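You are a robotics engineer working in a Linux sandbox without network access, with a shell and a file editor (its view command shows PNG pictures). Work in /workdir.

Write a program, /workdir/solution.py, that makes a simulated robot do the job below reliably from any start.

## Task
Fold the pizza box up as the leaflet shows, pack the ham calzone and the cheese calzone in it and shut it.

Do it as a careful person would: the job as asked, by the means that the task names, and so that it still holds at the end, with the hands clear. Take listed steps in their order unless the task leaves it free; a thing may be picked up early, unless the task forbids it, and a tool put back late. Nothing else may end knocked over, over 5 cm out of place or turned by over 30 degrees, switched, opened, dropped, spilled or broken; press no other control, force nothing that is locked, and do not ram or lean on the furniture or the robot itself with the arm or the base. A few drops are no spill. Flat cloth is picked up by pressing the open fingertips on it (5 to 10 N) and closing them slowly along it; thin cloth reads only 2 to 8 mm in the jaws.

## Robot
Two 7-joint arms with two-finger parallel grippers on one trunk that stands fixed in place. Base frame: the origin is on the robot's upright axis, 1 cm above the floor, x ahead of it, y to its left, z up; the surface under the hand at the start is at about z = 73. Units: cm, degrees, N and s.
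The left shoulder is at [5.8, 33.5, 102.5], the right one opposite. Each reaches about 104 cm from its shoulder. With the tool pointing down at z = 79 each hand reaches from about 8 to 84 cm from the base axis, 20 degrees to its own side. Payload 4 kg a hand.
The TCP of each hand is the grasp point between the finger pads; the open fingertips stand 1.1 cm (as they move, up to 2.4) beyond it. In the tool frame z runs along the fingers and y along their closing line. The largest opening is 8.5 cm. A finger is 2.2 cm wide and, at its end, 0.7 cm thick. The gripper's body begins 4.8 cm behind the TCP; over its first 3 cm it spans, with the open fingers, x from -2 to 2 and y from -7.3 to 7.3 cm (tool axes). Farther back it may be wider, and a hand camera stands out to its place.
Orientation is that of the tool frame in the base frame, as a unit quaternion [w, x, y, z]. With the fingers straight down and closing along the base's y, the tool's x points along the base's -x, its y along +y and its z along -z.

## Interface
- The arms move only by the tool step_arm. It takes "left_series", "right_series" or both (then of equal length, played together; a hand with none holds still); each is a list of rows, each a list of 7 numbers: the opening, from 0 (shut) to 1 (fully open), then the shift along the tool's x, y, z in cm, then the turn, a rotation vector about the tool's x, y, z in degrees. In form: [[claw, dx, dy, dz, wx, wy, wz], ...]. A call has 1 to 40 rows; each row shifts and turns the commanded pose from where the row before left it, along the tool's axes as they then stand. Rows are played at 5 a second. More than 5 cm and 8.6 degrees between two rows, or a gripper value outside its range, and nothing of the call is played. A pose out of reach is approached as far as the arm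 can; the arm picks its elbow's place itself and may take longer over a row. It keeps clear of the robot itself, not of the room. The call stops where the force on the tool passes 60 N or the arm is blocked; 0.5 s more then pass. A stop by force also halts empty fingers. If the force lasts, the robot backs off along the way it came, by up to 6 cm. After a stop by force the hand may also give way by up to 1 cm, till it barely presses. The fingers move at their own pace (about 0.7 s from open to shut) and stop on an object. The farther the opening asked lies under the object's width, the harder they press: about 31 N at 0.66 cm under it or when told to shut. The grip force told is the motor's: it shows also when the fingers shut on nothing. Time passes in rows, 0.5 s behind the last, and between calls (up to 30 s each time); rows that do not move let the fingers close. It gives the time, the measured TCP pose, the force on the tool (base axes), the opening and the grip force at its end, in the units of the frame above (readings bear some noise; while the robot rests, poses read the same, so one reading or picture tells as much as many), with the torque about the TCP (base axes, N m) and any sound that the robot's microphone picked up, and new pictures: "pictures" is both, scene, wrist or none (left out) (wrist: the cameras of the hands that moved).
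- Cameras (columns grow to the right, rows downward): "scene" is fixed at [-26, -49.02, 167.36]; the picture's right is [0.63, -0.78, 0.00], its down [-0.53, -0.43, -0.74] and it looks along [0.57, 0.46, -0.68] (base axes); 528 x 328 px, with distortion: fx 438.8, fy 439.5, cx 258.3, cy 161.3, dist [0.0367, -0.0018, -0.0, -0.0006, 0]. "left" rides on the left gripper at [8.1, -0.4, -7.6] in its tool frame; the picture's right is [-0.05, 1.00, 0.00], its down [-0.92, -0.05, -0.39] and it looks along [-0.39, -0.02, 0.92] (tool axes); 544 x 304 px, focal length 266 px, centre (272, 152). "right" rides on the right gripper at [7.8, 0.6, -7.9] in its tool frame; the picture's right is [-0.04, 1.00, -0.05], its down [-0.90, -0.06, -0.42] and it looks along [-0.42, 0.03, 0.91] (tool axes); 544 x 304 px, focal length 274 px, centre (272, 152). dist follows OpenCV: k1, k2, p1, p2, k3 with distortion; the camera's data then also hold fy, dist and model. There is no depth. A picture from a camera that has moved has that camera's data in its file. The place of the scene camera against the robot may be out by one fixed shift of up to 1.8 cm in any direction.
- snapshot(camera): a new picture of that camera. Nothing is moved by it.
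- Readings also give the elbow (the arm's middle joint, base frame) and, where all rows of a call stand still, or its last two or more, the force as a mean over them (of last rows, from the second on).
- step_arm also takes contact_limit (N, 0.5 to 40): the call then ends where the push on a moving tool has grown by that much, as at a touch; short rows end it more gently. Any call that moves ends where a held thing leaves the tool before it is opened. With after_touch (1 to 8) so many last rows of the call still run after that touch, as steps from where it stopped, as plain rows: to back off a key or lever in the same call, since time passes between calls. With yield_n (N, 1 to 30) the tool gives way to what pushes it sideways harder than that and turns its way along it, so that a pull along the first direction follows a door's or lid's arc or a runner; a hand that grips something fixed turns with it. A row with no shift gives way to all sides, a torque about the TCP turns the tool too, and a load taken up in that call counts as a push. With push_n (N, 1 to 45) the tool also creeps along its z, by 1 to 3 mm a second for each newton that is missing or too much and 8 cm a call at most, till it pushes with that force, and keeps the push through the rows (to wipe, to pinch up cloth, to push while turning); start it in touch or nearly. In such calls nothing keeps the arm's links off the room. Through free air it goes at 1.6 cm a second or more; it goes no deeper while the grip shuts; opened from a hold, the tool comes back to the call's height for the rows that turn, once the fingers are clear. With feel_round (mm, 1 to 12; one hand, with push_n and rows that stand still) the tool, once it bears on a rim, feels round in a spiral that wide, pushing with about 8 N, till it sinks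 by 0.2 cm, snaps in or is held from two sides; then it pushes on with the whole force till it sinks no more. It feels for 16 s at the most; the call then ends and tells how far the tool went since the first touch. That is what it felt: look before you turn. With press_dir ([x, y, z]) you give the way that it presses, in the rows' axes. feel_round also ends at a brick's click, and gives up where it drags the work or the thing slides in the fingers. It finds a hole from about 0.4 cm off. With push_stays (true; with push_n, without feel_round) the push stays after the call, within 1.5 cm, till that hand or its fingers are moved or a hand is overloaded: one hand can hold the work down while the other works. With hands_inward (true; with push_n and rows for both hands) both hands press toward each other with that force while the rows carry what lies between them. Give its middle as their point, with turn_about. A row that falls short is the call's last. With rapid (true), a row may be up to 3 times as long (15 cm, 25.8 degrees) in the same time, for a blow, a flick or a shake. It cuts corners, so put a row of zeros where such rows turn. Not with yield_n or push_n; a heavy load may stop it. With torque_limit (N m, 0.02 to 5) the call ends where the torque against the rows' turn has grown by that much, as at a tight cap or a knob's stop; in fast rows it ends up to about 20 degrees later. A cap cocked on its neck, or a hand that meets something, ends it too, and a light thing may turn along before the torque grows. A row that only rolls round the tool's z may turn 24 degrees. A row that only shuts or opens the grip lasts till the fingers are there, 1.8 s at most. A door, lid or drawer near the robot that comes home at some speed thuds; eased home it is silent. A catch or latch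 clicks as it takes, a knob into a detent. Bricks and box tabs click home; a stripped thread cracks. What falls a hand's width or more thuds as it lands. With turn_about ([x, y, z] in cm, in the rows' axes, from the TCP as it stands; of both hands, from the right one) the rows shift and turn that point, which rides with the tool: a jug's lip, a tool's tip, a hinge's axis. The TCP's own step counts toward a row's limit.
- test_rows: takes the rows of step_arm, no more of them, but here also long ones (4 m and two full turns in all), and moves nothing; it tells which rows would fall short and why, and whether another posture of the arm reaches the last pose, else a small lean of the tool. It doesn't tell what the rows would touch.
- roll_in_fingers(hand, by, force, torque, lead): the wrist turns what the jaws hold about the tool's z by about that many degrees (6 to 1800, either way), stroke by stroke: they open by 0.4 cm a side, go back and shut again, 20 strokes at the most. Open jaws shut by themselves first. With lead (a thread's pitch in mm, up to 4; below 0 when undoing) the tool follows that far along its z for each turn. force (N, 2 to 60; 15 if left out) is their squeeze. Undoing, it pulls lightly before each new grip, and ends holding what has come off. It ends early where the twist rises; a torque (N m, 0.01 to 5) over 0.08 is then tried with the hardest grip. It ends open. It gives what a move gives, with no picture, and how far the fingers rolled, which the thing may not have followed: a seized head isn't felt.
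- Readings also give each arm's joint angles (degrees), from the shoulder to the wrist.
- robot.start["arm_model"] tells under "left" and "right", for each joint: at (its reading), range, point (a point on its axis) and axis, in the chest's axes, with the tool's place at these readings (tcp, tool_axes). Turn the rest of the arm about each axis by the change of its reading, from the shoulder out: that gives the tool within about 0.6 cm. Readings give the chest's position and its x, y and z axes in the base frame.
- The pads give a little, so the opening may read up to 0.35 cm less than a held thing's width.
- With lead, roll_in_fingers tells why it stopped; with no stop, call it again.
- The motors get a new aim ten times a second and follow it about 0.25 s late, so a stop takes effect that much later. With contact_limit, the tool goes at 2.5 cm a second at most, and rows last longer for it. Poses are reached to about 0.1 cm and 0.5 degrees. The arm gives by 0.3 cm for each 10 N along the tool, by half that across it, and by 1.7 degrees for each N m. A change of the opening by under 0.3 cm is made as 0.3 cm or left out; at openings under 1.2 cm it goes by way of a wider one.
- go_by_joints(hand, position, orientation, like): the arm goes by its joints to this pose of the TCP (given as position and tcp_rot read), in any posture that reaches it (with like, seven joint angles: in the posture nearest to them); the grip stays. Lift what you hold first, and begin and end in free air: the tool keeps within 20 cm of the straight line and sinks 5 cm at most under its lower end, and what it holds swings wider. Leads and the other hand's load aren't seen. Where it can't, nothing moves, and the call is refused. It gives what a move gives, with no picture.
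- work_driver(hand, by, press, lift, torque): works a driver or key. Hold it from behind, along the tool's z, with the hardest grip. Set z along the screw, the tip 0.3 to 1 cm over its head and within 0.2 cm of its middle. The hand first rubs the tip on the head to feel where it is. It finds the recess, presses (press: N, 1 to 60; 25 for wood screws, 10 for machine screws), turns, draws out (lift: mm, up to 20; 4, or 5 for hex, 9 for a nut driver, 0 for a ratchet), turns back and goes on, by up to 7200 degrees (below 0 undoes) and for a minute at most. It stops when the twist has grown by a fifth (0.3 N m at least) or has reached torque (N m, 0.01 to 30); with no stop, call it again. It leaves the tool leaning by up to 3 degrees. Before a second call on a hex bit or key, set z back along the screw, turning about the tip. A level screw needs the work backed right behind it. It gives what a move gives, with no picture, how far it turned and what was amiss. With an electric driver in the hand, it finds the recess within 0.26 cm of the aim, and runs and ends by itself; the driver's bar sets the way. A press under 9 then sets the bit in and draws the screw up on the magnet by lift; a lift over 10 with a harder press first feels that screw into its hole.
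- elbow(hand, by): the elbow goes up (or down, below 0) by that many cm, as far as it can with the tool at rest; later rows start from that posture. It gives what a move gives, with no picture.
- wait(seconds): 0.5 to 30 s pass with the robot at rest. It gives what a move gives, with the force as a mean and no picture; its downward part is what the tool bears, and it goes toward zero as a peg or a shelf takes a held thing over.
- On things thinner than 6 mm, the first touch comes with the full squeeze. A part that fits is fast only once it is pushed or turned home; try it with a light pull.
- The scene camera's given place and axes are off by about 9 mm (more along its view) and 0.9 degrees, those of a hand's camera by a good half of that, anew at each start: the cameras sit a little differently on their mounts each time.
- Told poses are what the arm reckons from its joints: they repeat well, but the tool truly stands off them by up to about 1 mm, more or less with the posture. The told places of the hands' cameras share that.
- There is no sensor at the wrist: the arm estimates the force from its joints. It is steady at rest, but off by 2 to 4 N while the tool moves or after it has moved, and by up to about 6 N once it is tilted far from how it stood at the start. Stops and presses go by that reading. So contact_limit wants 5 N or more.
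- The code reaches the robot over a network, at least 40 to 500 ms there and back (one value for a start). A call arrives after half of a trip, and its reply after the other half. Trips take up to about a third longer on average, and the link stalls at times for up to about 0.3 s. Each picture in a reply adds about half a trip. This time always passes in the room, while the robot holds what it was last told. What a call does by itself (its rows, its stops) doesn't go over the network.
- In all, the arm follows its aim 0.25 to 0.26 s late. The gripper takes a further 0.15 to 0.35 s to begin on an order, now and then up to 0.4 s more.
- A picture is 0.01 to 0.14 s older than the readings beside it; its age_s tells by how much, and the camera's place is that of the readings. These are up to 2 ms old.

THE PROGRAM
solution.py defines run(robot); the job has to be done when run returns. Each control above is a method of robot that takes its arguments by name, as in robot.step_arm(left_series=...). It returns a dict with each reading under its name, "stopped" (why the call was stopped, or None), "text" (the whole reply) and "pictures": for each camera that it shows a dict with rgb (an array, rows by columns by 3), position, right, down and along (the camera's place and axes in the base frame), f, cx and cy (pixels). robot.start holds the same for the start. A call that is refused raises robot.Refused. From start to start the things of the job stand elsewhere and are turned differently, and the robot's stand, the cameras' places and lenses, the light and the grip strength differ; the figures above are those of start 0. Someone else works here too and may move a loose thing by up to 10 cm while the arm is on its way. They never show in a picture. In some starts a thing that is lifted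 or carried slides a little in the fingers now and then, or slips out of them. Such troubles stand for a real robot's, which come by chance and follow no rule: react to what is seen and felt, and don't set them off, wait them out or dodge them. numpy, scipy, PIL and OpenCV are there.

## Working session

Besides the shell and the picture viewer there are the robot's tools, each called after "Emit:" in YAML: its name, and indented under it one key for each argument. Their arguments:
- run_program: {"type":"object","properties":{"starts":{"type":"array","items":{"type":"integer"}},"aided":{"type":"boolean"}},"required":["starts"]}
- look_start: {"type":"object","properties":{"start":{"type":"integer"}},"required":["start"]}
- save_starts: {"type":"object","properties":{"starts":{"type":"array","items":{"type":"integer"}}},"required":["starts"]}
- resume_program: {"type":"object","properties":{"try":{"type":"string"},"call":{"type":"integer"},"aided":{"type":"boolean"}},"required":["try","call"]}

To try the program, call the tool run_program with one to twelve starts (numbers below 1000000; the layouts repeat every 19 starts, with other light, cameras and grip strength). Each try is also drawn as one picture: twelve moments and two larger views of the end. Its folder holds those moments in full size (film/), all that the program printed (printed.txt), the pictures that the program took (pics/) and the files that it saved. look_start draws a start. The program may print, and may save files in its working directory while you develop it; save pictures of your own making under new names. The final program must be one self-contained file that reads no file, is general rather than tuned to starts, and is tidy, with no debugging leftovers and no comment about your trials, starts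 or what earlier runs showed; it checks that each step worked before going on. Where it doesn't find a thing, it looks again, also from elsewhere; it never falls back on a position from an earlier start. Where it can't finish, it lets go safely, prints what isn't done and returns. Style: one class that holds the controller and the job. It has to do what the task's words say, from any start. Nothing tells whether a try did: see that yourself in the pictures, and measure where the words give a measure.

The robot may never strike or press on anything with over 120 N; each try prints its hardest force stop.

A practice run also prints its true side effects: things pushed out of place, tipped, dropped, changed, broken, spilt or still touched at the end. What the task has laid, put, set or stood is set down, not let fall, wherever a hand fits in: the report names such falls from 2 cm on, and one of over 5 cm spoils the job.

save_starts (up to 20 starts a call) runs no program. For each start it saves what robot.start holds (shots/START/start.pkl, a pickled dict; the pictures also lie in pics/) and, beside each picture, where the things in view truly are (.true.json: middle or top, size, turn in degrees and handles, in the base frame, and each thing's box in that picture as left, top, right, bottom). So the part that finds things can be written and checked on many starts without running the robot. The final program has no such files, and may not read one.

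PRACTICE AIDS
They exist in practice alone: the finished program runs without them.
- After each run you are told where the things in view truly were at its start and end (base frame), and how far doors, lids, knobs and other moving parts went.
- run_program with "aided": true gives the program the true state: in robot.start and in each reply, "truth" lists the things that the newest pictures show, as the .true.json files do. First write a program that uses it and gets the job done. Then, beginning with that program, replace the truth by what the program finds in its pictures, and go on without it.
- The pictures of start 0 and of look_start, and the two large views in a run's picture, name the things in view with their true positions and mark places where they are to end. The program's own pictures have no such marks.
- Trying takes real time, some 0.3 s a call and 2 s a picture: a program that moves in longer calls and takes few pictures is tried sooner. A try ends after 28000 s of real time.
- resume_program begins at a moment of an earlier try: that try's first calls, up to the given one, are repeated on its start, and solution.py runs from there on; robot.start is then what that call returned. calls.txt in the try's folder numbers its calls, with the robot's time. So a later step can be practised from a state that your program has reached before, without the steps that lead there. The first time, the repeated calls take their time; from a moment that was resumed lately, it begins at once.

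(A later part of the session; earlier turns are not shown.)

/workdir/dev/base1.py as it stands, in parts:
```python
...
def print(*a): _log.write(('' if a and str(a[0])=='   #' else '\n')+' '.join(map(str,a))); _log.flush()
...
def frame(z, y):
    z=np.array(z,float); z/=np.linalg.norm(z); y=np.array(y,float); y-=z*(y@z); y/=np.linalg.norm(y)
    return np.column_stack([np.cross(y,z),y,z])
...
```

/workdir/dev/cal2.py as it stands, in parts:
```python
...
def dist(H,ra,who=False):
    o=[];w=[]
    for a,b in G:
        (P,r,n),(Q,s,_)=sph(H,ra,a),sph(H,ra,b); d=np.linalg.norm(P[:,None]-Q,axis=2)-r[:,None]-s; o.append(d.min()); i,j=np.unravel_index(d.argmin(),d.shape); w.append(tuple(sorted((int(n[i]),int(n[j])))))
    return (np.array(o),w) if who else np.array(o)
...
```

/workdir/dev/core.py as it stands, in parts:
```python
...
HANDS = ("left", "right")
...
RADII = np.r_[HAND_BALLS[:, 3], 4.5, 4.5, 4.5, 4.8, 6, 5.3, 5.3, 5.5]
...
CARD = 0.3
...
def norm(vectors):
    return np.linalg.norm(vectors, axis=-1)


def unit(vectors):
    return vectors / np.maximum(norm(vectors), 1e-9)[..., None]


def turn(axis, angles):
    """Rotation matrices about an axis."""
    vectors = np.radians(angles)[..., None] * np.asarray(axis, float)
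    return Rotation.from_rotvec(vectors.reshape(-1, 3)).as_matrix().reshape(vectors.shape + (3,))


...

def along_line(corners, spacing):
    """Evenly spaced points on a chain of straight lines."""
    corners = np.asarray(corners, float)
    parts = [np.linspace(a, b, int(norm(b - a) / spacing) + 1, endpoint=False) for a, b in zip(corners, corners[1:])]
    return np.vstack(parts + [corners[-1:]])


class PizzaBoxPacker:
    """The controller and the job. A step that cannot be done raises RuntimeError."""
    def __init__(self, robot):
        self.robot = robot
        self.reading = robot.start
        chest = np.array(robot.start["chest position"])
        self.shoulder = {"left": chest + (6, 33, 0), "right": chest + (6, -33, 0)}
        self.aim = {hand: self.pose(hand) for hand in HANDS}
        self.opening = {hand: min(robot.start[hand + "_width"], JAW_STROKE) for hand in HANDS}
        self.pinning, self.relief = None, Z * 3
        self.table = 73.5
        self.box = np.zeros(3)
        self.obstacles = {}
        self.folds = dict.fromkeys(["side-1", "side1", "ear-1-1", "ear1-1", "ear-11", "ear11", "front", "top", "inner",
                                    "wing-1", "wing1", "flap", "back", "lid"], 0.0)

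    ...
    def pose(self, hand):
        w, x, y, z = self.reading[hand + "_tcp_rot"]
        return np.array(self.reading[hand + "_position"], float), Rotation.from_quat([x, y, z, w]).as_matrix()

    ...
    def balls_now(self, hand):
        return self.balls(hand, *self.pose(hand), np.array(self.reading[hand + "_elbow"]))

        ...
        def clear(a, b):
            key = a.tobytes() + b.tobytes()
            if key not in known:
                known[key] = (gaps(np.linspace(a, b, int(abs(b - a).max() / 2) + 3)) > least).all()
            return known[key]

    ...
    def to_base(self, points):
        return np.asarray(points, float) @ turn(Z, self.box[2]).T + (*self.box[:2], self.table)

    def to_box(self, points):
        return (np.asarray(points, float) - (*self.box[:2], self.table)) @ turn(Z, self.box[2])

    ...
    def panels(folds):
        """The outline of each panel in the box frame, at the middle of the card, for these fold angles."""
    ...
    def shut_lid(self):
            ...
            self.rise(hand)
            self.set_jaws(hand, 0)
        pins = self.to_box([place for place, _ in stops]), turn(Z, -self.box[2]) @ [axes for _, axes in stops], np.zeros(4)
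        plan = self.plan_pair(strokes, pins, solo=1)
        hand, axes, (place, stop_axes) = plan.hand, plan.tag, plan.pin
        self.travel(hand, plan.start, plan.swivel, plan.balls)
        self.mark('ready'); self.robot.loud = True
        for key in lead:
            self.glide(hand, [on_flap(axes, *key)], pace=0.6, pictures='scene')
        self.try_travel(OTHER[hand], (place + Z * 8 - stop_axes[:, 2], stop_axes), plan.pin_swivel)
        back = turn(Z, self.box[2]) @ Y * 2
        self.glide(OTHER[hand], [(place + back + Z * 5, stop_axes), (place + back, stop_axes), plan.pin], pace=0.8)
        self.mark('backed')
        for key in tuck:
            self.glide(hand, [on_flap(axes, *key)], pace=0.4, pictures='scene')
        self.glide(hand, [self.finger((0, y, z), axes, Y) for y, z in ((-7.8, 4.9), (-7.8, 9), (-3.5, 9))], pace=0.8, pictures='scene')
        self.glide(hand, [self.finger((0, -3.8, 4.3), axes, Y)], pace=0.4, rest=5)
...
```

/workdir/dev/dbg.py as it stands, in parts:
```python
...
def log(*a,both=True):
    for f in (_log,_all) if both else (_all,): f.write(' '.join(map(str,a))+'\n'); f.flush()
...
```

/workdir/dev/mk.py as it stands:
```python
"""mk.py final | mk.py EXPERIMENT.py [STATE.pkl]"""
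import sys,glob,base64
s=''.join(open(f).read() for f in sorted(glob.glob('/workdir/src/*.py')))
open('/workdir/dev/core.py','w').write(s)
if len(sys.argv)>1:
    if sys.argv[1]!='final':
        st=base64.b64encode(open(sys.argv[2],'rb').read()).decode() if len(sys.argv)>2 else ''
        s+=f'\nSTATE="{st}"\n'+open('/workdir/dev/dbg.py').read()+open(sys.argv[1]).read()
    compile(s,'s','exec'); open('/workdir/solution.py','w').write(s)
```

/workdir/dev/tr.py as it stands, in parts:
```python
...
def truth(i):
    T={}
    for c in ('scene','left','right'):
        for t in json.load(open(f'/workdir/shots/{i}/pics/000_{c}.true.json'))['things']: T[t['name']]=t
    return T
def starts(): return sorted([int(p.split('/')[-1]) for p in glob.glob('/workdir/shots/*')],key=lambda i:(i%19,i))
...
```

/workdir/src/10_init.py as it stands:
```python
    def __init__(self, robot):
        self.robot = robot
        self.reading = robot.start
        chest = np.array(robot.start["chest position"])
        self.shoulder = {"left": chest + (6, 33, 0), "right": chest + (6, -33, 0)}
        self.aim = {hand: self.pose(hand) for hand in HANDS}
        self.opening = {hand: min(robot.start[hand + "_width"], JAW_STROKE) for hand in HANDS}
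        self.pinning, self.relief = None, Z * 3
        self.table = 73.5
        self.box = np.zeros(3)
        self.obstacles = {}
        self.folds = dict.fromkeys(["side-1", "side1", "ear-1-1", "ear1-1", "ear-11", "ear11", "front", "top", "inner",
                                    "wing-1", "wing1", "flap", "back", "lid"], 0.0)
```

View /workdir/v/a.png

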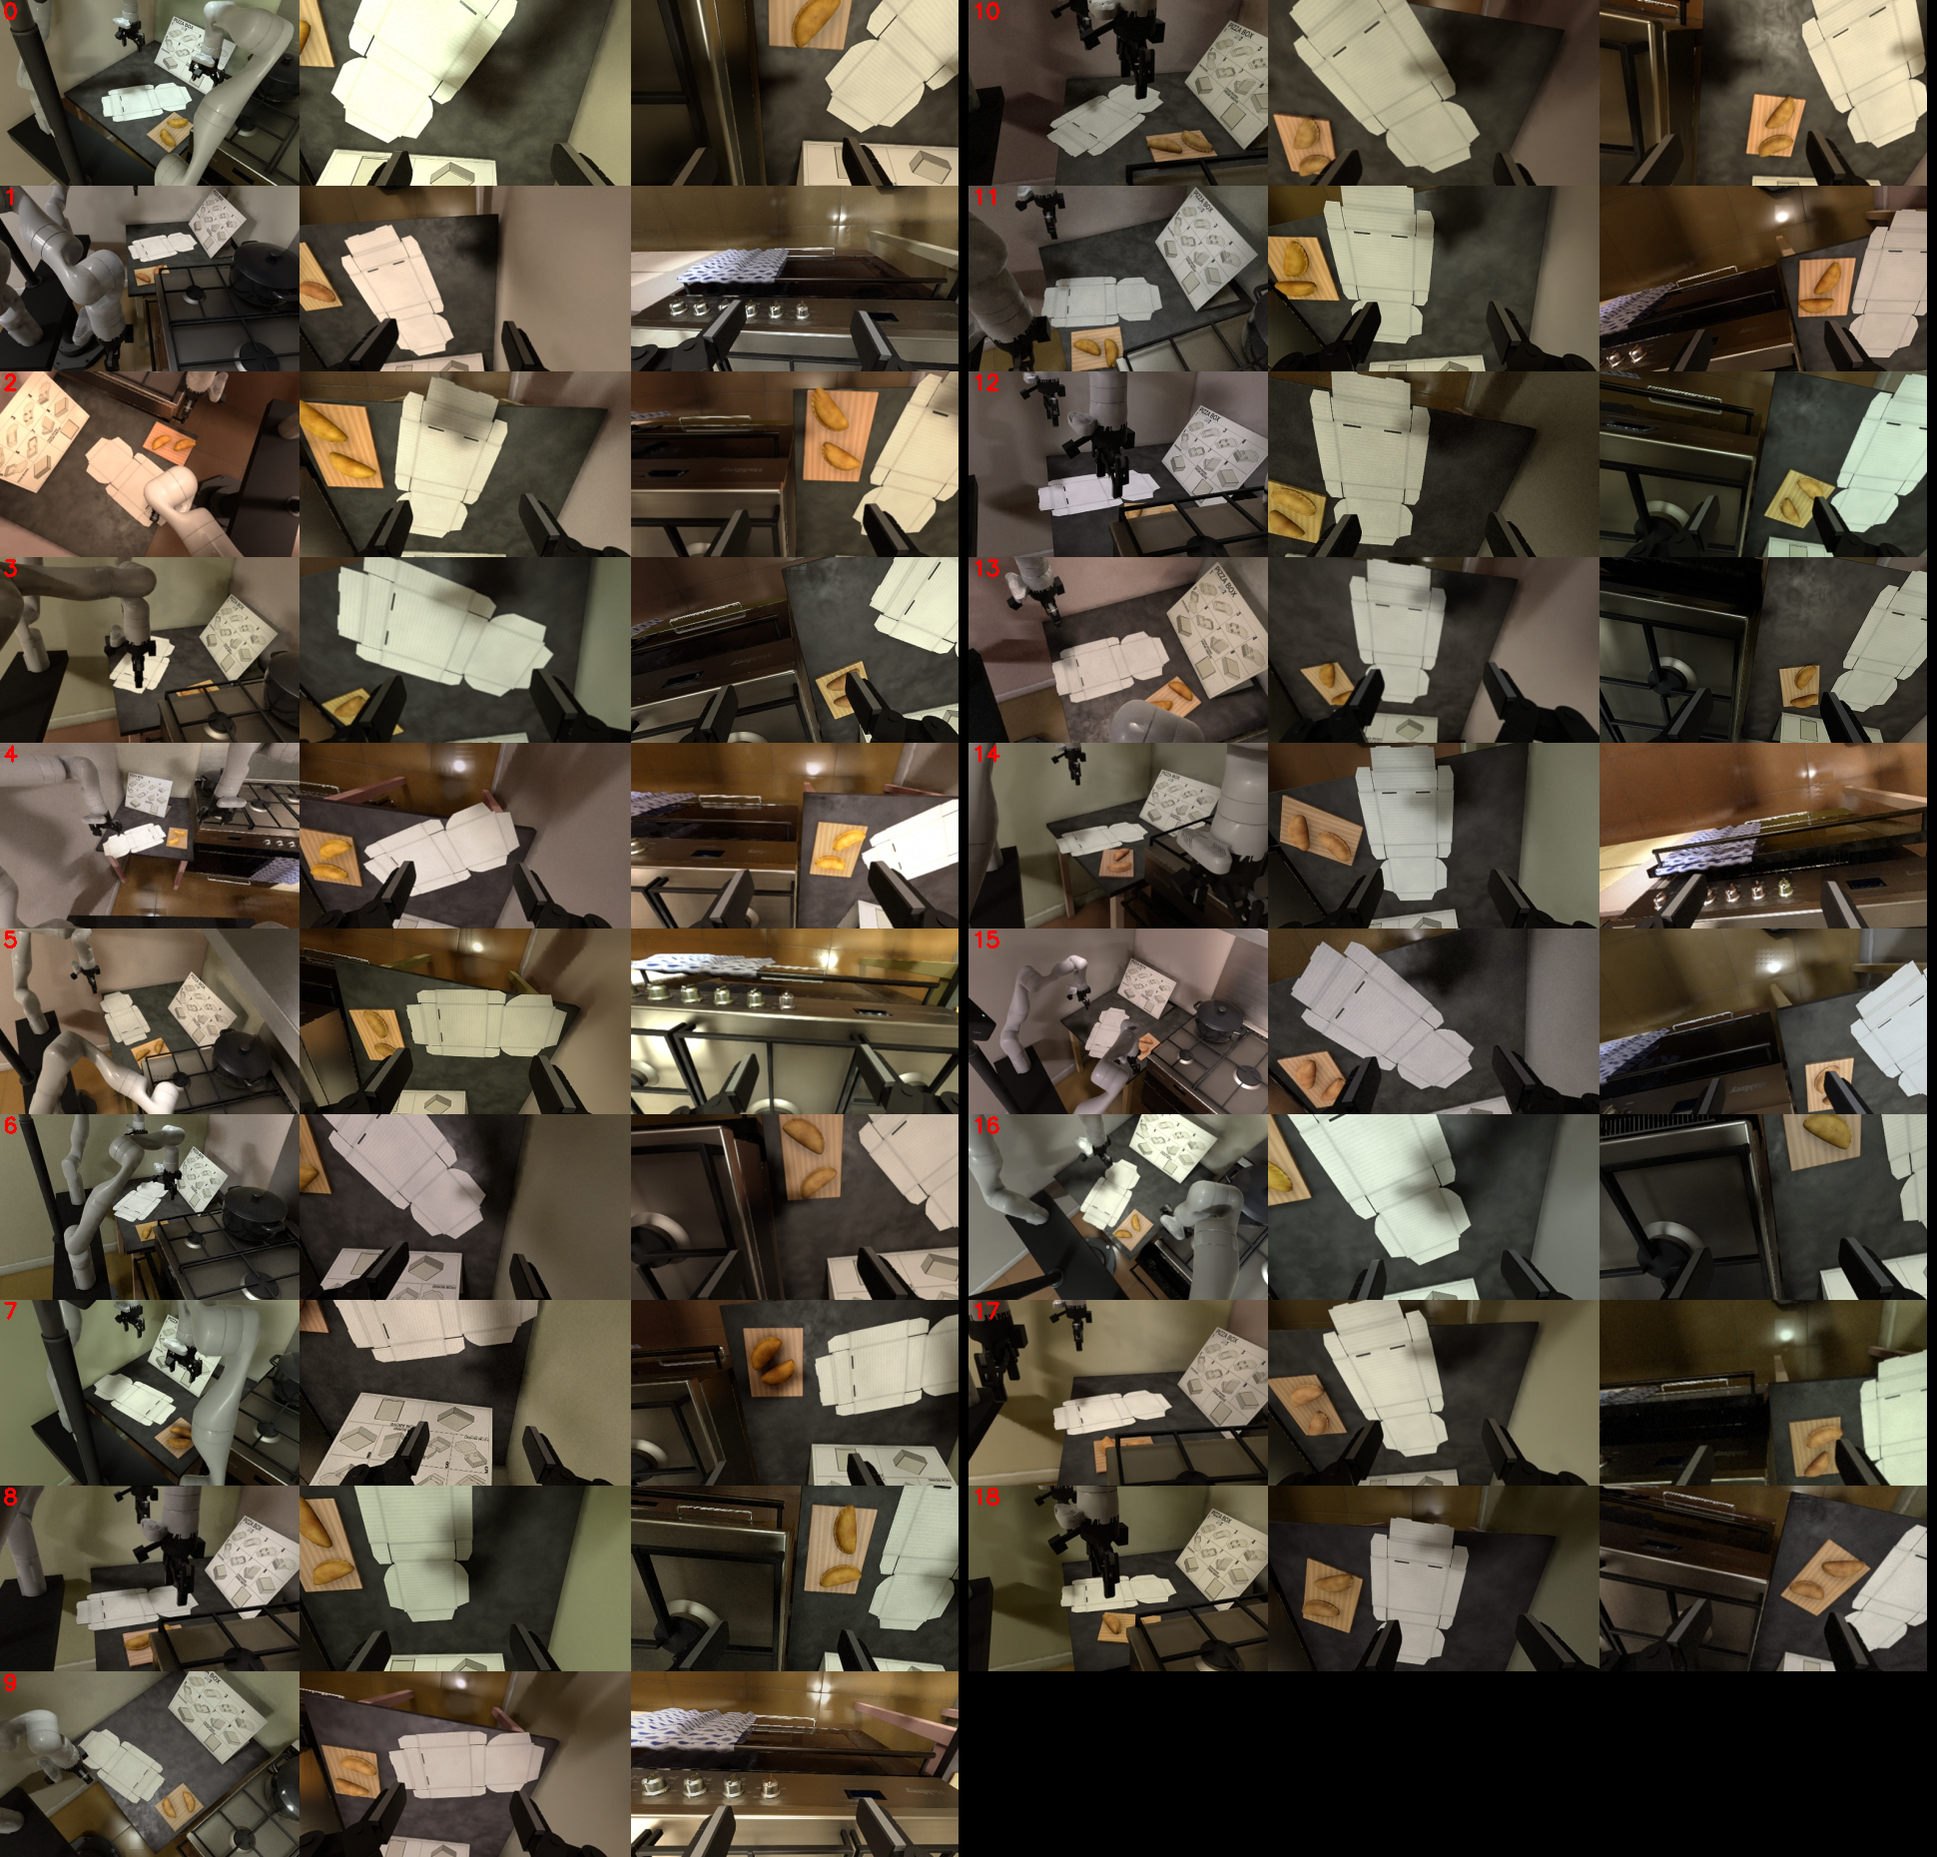

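```bash
cd /workdir && cat > src/50_see.py <<'E'

    # ---- Pictures ----

    def view(self, camera, picture=None):
        """A picture with its camera's data and a mask of where the arms are in the way."""
        picture = picture or self.robot.snapshot(camera=camera)["pictures"][camera]
        rgb = np.asarray(picture["rgb"], np.float32)
        view = SimpleNamespace(
            camera=camera, rgb=rgb, light=np.log(cv2.GaussianBlur(rgb @ np.float32([0.1, 0.4, 0.5]), (0, 0), 0.8) + 8),
            place=np.array(picture["position"], float), axes=np.c_[picture["right"], picture["down"], picture["along"]],
            focus=np.array([picture["f"], picture.get("fy", picture["f"])]), dist=picture.get("dist", (0, 0)),
            centre=np.array([picture["cx"], picture["cy"]]) - 0.5, clear=np.ones(rgb.shape[:2], np.float32))
        for hand in HANDS:
            place, axes = self.pose(hand)
            jaw = self.reading[hand + "_width"] / 2
            fingers = np.array([(0, side * (jaw + y), z, r) for side in (-1, 1)
                                for y, z, r in ((0.3, 1.6, 1.4), (0.5, 0, 1.6), (1, -2, 2), (1.5, -4, 2.4))])
            balls = np.c_[place + fingers[:, :3] @ axes.T, fingers[:, 3]]
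            if hand != camera:
                balls = np.vstack([balls, np.c_[self.balls_now(hand), RADII + 0.3]])
            for *centre, radius in balls:
                ray = centre - view.place
                if ray @ view.axes[:, 2] > radius:
                    ring = centre + radius * turn(unit(ray), np.arange(0, 360, 30)) @ unit(np.cross(ray, view.axes[:, 0]))
                    cv2.fillPoly(view.clear, [np.int32(self.project(view, ring))], 0)
        return view

    def project(self, view, points):
        """The pixels of points in the base frame."""
        mount = self.mounts[view.camera]
        local = ((points - view.place) @ view.axes - mount[:3]) @ turn(mount[3:], 1)
        flat = local[..., :2] / np.maximum(local[..., 2:], 0.5)
        square = np.minimum((flat ** 2).sum(-1, keepdims=True), 2)
        return view.centre + view.focus * flat * (1 + view.dist[0] * square + view.dist[1] * square ** 2)

    @staticmethod
    def sample(view, image, pixels):
        """The image's values at a grid of pixels; NaN outside the picture and behind the arms."""
        pixels = np.float32(pixels)
        values = cv2.remap(image, pixels, None, cv2.INTER_LINEAR)
        values[cv2.remap(view.clear, pixels, None, cv2.INTER_LINEAR) < 0.99] = np.nan
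        return values

    # ---- Seeing the box ----

    @staticmethod
    def first_hit(outlines, eye, targets):
        """How far toward each target, as a share of the way, a ray from the eye first meets a panel."""
        hits = np.full(len(targets), np.inf)
        for outline in outlines:
            normal = face_normal(outline)
            shares = (outline[0] - eye) @ normal / ((targets - eye) @ normal + 1e-9)
            spokes = outline - (eye + shares[:, None] * (targets - eye))[:, None]
            following = np.roll(spokes, -1, 1)
            winding = np.arctan2(np.cross(spokes, following) @ normal, (spokes * following).sum(-1)).sum(1)
            hits = np.where((abs(winding) > 3) & (shares > 0), np.minimum(hits, shares), hits)
        return hits

    def rims(self, folds):
        """Points on the panels' rims, with the way along the rim, the way out of the panel and its normal."""
        parts = []
        for outline in self.panels(folds).values():
            edges, normal = np.roll(outline, -1, 0) - outline, face_normal(outline)
            counts = np.int32(norm(edges) / 0.61)
            edge = np.repeat(np.arange(len(outline)), counts)
            shares = np.concatenate([(np.arange(count) + 0.5) / count for count in counts])
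            along = unit(edges[edge])
            parts.append([outline[edge] + edges[edge] * shares[:, None], along, np.cross(along, normal), along * 0 + normal])
        return np.concatenate(parts, 1)

    def seen_rims(self, eye, folds):
        """The rim points at which, for an eye in the box frame, white card borders on something darker.

        Returns which they are, their offsets to the visible face and the way across the border.
        """
        points, along, out, normal = self.rims(folds)
        outlines, to_eye = self.panels(folds).values(), unit(eye - points)
        facing = (normal * to_eye).sum(1)
        lift = normal * np.sign(facing)[:, None] * CARD / 2
        across = unit(np.cross(along, to_eye)) * np.sign(facing)[:, None]
        visible = self.first_hit(outlines, eye, points + lift + 0.05 * across) > 0.98
        backed = np.isfinite(self.first_hit(outlines, eye, points + lift + 0.45 * across))
        dark_cut = self.cut & ((out * to_eye).sum(1) > 0.7) & (points[:, 2] > 1)
        keep = visible & (abs(facing) > 0.08) & (dark_cut | ~backed)
        return keep, lift[keep], across[keep]

    def contrast(self, view, folds, boxes, reach, eye=None):
        """For each pose of the box, by how much the picture is brighter inside its rims than outside."""
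        keep, lift, across = self.seen_rims(self.to_box(view.place) if eye is None else eye, folds)
        points, turns = self.rims(folds)[0][keep] + lift, turn(Z, -boxes[:, 2])
        origins = np.c_[boxes[:, :2], np.full(len(boxes), self.table)][:, None]
        inside, outside = (self.sample(view, view.light, self.project(
            view, (points + side * across)[::int(reach * 2) + 1] @ turns + origins)) for side in (-reach, reach))
        return np.nansum(np.clip(inside - outside, -0.5, 0.5) - 0.1, 1)

    def search_box(self, views, xs, ys, yaws, eye=None):
        """Takes the pose of the grid that suits the pictures best."""
        boxes = np.array(list(product(xs, ys, yaws)), float)
        scores = [sum(self.contrast(view, self.folds, part, 0.8 * (xs[1] - xs[0]), eye) for view in views)
                  for part in np.array_split(boxes, len(boxes) // 8000 + 1)]
        self.box = boxes[np.concatenate(scores).argmax()]

    def find_borders(self, view, reach):
        """Looks across each seen rim, as far as `reach`, for the fall from white card to dark."""
        keep, lift, across = self.seen_rims(self.to_box(view.place), self.folds)
        points, along = self.rims(self.folds)[:2, keep]
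        pixels, beside, ahead = (self.project(view, self.to_base(points + lift + step * 0.1)) for step in (0, across, along))
        normals = unit(ahead - pixels) @ [[0, 1], [-1, 0]]
        scales = ((beside - pixels) * normals).sum(1) * 10
        normals, scales = normals * np.sign(scales)[:, None], np.clip(abs(scales), 1, 40)
        steps = np.arange(-40, 40.1, 0.5)
        lines = pixels[:, None] + normals[:, None] * steps[:, None]
        light = np.mean([self.sample(view, view.light, lines + (ahead - pixels)[:, None] * k) for k in (-2, 0, 2)], 0)
        falls, drops, steps = light[:, :-6] - light[:, 6:], np.exp(light[:, 1:-5]) - np.exp(light[:, 5:-1]), steps[3:-3]
        nearness = np.exp(-(steps / (reach * scales[:, None] + 1)) ** 2)
        peaks = (drops >= np.roll(drops, 1, 1)) & (drops >= np.roll(drops, -1, 1))
        best = np.where(peaks, np.tanh(np.nan_to_num(falls) * 2) * nearness, 0).argmax(1)
        seen = np.isfinite(falls[:, abs(steps) < 3]).all(1)
        weights = np.clip(np.nan_to_num(falls[np.arange(len(best)), best]) * 4 - 0.3, 0, 1)
        return SimpleNamespace(view=view, index=np.flatnonzero(keep)[seen], lift=lift[seen], normals=normals[seen],
                               scales=scales[seen], weights=weights[seen], pixels=(pixels + normals * steps[best, None])[seen])

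    def fit_box(self, views, calibrate=False, table_doubt=0.0):
        """Fits the box's pose and its folded creases to the pictures; to calibrate, also the cameras' mounts.

        Returns the share of the seen rims that were found, and the doubt that is left about the box's place.
        """
        creases = [name for name, angle in self.folds.items() if angle]
        cameras = sorted({view.camera for view in views}) if calibrate else []
        start = np.concatenate([self.box, [self.table], [self.folds[name] for name in creases],
                                *(self.mounts[camera] for camera in cameras)])
        doubts = np.r_[2, 2, 5, table_doubt, [1 if name in self.locked else 10 for name in creases], [0.5] * 6 * len(cameras)]

        def misses(change):
            values = start + change * doubts
            self.box, self.table = values[:3], values[3]
            self.folds.update(zip(creases, values[4:]))
            self.mounts.update(zip(cameras, values[4 + len(creases):].reshape(-1, 6)))
            points = self.rims(self.folds)[0]
            return np.concatenate([((self.project(b.view, self.to_base(points[b.index] + b.lift)) - b.pixels)
                                    * b.normals).sum(1) / b.scales for b in borders])

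        change = np.zeros(len(start))
        for reach in (1.5, 1.0, 0.6, 0.3, 0.2):
            borders = [self.find_borders(view, reach) for view in views]
            trust = np.concatenate([b.weights for b in borders])
            nudged = np.array([misses(change + nudge) for nudge in np.eye(len(start)) / 100])
            errors = misses(change)
            slopes, step = (nudged - errors) * 100, change * 0
            for _ in range(8):
                weighted = slopes * trust / (1 + ((errors + step @ slopes) * 3 / reach) ** 2) / 0.15 ** 2
                spread = np.linalg.inv(weighted @ slopes.T + np.eye(len(start)))
                step = -spread @ (weighted @ errors + change)
            change = change + step
            errors = misses(change)
        self.last = borders, errors
        found = (abs(errors) < 0.2) & (trust > 0.2)
        return found.sum() / (len(found) + 5), np.sqrt(spread[0, 0] + spread[1, 1]) * doubts[0]
E
python3 - <<'E'
s=open('/workdir/src/00_head.py').read()
s=s.replace('''def along_line(''','''def face_normal(outline):
    return unit(np.cross(outline, np.roll(outline, -1, 0)).sum(0))


def along_line(''')
open('/workdir/src/00_head.py','w').write(s)
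s=open('/workdir/src/10_init.py').read()
s+='''        self.locked = ()
        self.mounts = {camera: np.zeros(6) for camera in ("scene", *HANDS)}
        points, _, out, _ = self.rims(self.folds)
        self.cut = np.isinf(self.first_hit(self.panels(self.folds).values(), Z * 99, points + 0.05 * out))
'''
s=s.replace('73.5','74.0')
open('/workdir/src/10_init.py','w').write(s)
E
python3 dev/mk.py; cat > dev/vis.py <<'E'
import sys,pickle,time; sys.path.insert(0,'/workdir/dev')
from core import *
import tr
np.set_printoptions(precision=2,suppress=True,linewidth=200)
def draw(s,v,k=2):
    im=cv2.resize(np.uint8(v.rgb[:,:,::-1]*(0.6+0.4*v.clear[...,None])),None,fx=k,fy=k,interpolation=cv2.INTER_CUBIC)
    b=s.find_borders(v,0.3); P=s.project(v,s.to_base(s.rims(s.folds)[0][b.index]+b.lift))
    for p,q,w,sc in zip(P,b.pixels,b.weights,b.scales):
        ok=w>.2 and norm(p-q)/sc<.2
        cv2.circle(im,tuple(np.int32((p+.5)*k)),1 if k<2 else 2,(0,200,0) if ok else (0,0,255),-1)
    return im
def sheet(ims,cols,out='/workdir/v/a.png'):
    h=max(i.shape[0] for i in ims); w=max(i.shape[1] for i in ims)
    ims=[np.pad(i,((0,h-i.shape[0]),(0,w-i.shape[1]),(0,0))) for i in ims]; ims+=[ims[0]*0]*(-len(ims)%cols)
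    cv2.imwrite(out,np.vstack([np.hstack(ims[i:i+cols]) for i in range(0,len(ims),cols)]))
def job(i):
    st=pickle.load(open(f'/workdir/shots/{i}/start.pkl','rb')); s=PizzaBoxPacker(SimpleNamespace(start=st)); return s,st
E
cat > /tmp/t.py <<'E'
import sys; sys.path.insert(0,'/workdir/dev')
from vis import *
ims=[]; sizes=set()
for i in tr.starts():
    s,st=job(i); T=tr.truth(i); t=time.time()
    for k in T:
        if 'size' in T[k]: sizes.add((k[:9],*T[k]['size']))
    V=[s.view(c,st['pictures'][c]) for c in ('left','right','scene')]
    s.search_box(V,np.arange(26,84,2),np.arange(-12,54,2),np.arange(-180,180,6),eye=Z*99); b=s.box.copy(); t1=time.time()-t
    q=s.fit_box(V[:2],True,1.0); c=T['pizza box']
    print(i,(b-[*c['centre'][:2],c['yaw']]).round(1),(s.box-[*c['centre'][:2],c['yaw']]).round(1),round(s.table-c['foot_top_z'][0],2),np.array(q),f'{t1:.0f} {time.time()-t:.0f}')
    if i in (3,10,12,15): ims.append(draw(s,V[0],2)[:,:900])
print(sorted(sizes)); sheet(ims,2)
E
python3 /tmp/t.py
```

```text
0 [ 1.1  0.7 -3. ] [-0.  -0.2  0. ] 0.85 [0.98 0.53] 2 2
19 [-2.9 -1.3  3. ] [-0.6 -0.5 -0.6] 0.46 [0.96 0.54] 2 2
38 [-0.9 -1.3  3. ] [ 0.1 -0.2 -0.2] 0.04 [0.95 0.54] 2 2
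57 [ 1.1  0.7 -3. ] [ 0.1 -0.2 -0.2] 0.01 [0.97 0.55] 2 2
3002 [-0.9 -1.3  3. ] [-0.4 -0.1 -0.2] -0.19 [0.96 0.53] 2 3
1 [ 0.7 -1.   0. ] [-0.4 -0.7 -0.3] 0.64 [0.97 0.74] 2 3
2 [1.7 0.5 1. ] [-0.1 -0.1  0. ] 0.11 [0.95 0.54] 2 3
3 [ 0.2 -1.1  1. ] [-0.4 -0.   1. ] -0.09 [0.97 0.53] 3 3
22 [-1.8  0.9  1. ] [-0.3  0.8  0.9] 0.1 [0.98 0.53] 2 3
41 [ 0.2 -1.1  1. ] [-0.3  0.   0.4] 0.7 [0.98 0.52] 2 3
4 [-0.7 -0.4 -1. ] [-0.4 -0.3 -0.5] 0.1 [0.98 0.54] 2 3
23 [ 1.3 -0.4 -1. ] [0.1 0.1 0.1] -0.28 [0.96 0.67] 2 3
42 [ 1.3 -0.4 -1. ] [-0.3 -0.4 -0.1] 0.24 [0.96 0.55] 3 3
5 [ 0.1 -2.2 -1. ] [-0.5  0.   0.6] 0.44 [0.97 0.74] 2 3
6 [ 1.   1.7 -3. ] [-0.1 -0.1 -0.6] 0.34 [0.98 0.54] 2 3
2001 [ 1.  -0.3  3. ] [0.2 0.4 0.2] -0.43 [0.96 0.53] 2 3
7 [0.4 0.5 4. ] [ 0.7 -0.8 -0.4] 0.09 [0.96 0.55] 2 3
26 [-1.6 -1.5 -2. ] [-0.8 -0.2 -0.6] 1.16 [0.66 0.6 ] 3 3
45 [ 0.4  0.5 -2. ] [-0.5  0.3 -0.6] 0.74 [0.96 0.56] 2 3
5004 [ 0.4  0.5 -2. ] [ 0.1 -0.5 -0.3] -0.36 [0.98 0.54] 2 3
8 [-0.5 -0.3 -1. ] [ 0.1 -0.3 -0.3] 0.09 [0.98 0.53] 2 3
9 [-0.4  0.1  3. ] [ 0.1  0.6 -0. ] 0.24 [0.96 0.75] 2 3
10 [-0.1 -1.2 -1. ] [-0.  -0.5 -0. ] 0.49 [0.97 0.52] 2 3
11 [ 0.2 -0.3  1. ] [ 0.1 -0.2  0.3] -0.27 [0.98 0.54] 3 3
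12 [1.3 0.9 2. ] [0.  0.1 0.2] 0.29 [0.98 0.52] 2 3
1000 [1.3 0.9 2. ] [-0.4  0.1  0.2] 0.78 [0.97 0.55] 2 3
13 [-0.8 -0.8 -1. ] [-0.7 -0.6 -0.6] 0.57 [0.97 0.53] 2 3
4003 [-0.8 -0.8 -1. ] [-0.5 -0.7 -0.6] 1.07 [0.97 0.54] 2 3
14 [ 1.9 -1.   3. ] [ 0.2 -0.  -0.5] -0.38 [0.97 0.73] 2 3
33 [-2.1  1.   3. ] [-0.7  0.1  0.1] 0.44 [0.96 0.74] 3 3
52 [ 15.9   7.  171. ] [ 15.4   3.  165.6] -2.31 [0.18 0.82] 2 3
15 [ 0.6 -0.6  0. ] [ 0.1  0.5 -0.4] 0.5 [0.98 0.52] 2 3
16 [ 0.9  2.  -3. ] [ 0.   0.6 -0.1] -0.25 [0.97 0.57] 2 3
17 [-0.1  0.5  1. ] [-0.1 -0.4 -0.3] 0.15 [0.97 0.57] 2 3
18 [0.1 0.5 1. ] [-0.8  0.1  0.2] 0.7 [0.97 0.54] 2 3
[('baking bo', 13.3, 17.8, 1.0), ('baking bo', 13.8, 19.7, 1.0), ('baking bo', 13.9, 20.4, 1.0), ('baking bo', 14.1, 20.0, 0.9), ('baking bo', 14.1, 20.4, 0.9), ('baking bo', 14.2, 20.6, 1.0), ('baking bo', 14.4, 20.2, 1.0), ('baking bo', 14.8, 17.9, 1.0), ('baking bo', 14.8, 18.2, 0.9), ('baking bo', 14.8, 19.6, 1.0), ('baking bo', 14.9, 18.7, 1.0), ('box leafl', 42.0, 19.3, 26.5), ('casserole', 23.3, 23.3, 5.7), ('casserole', 29.3, 23.1, 10.6), ('casserole', 33.3, 26.3, 12.1), ('cheese ca', 10.4, 4.8, 2.5), ('ham calzo', 10.4, 4.8, 2.5), ('pizza box', 12.6, 11.6), ('pizza box', 15.3, 15.3, 0.3)]
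```

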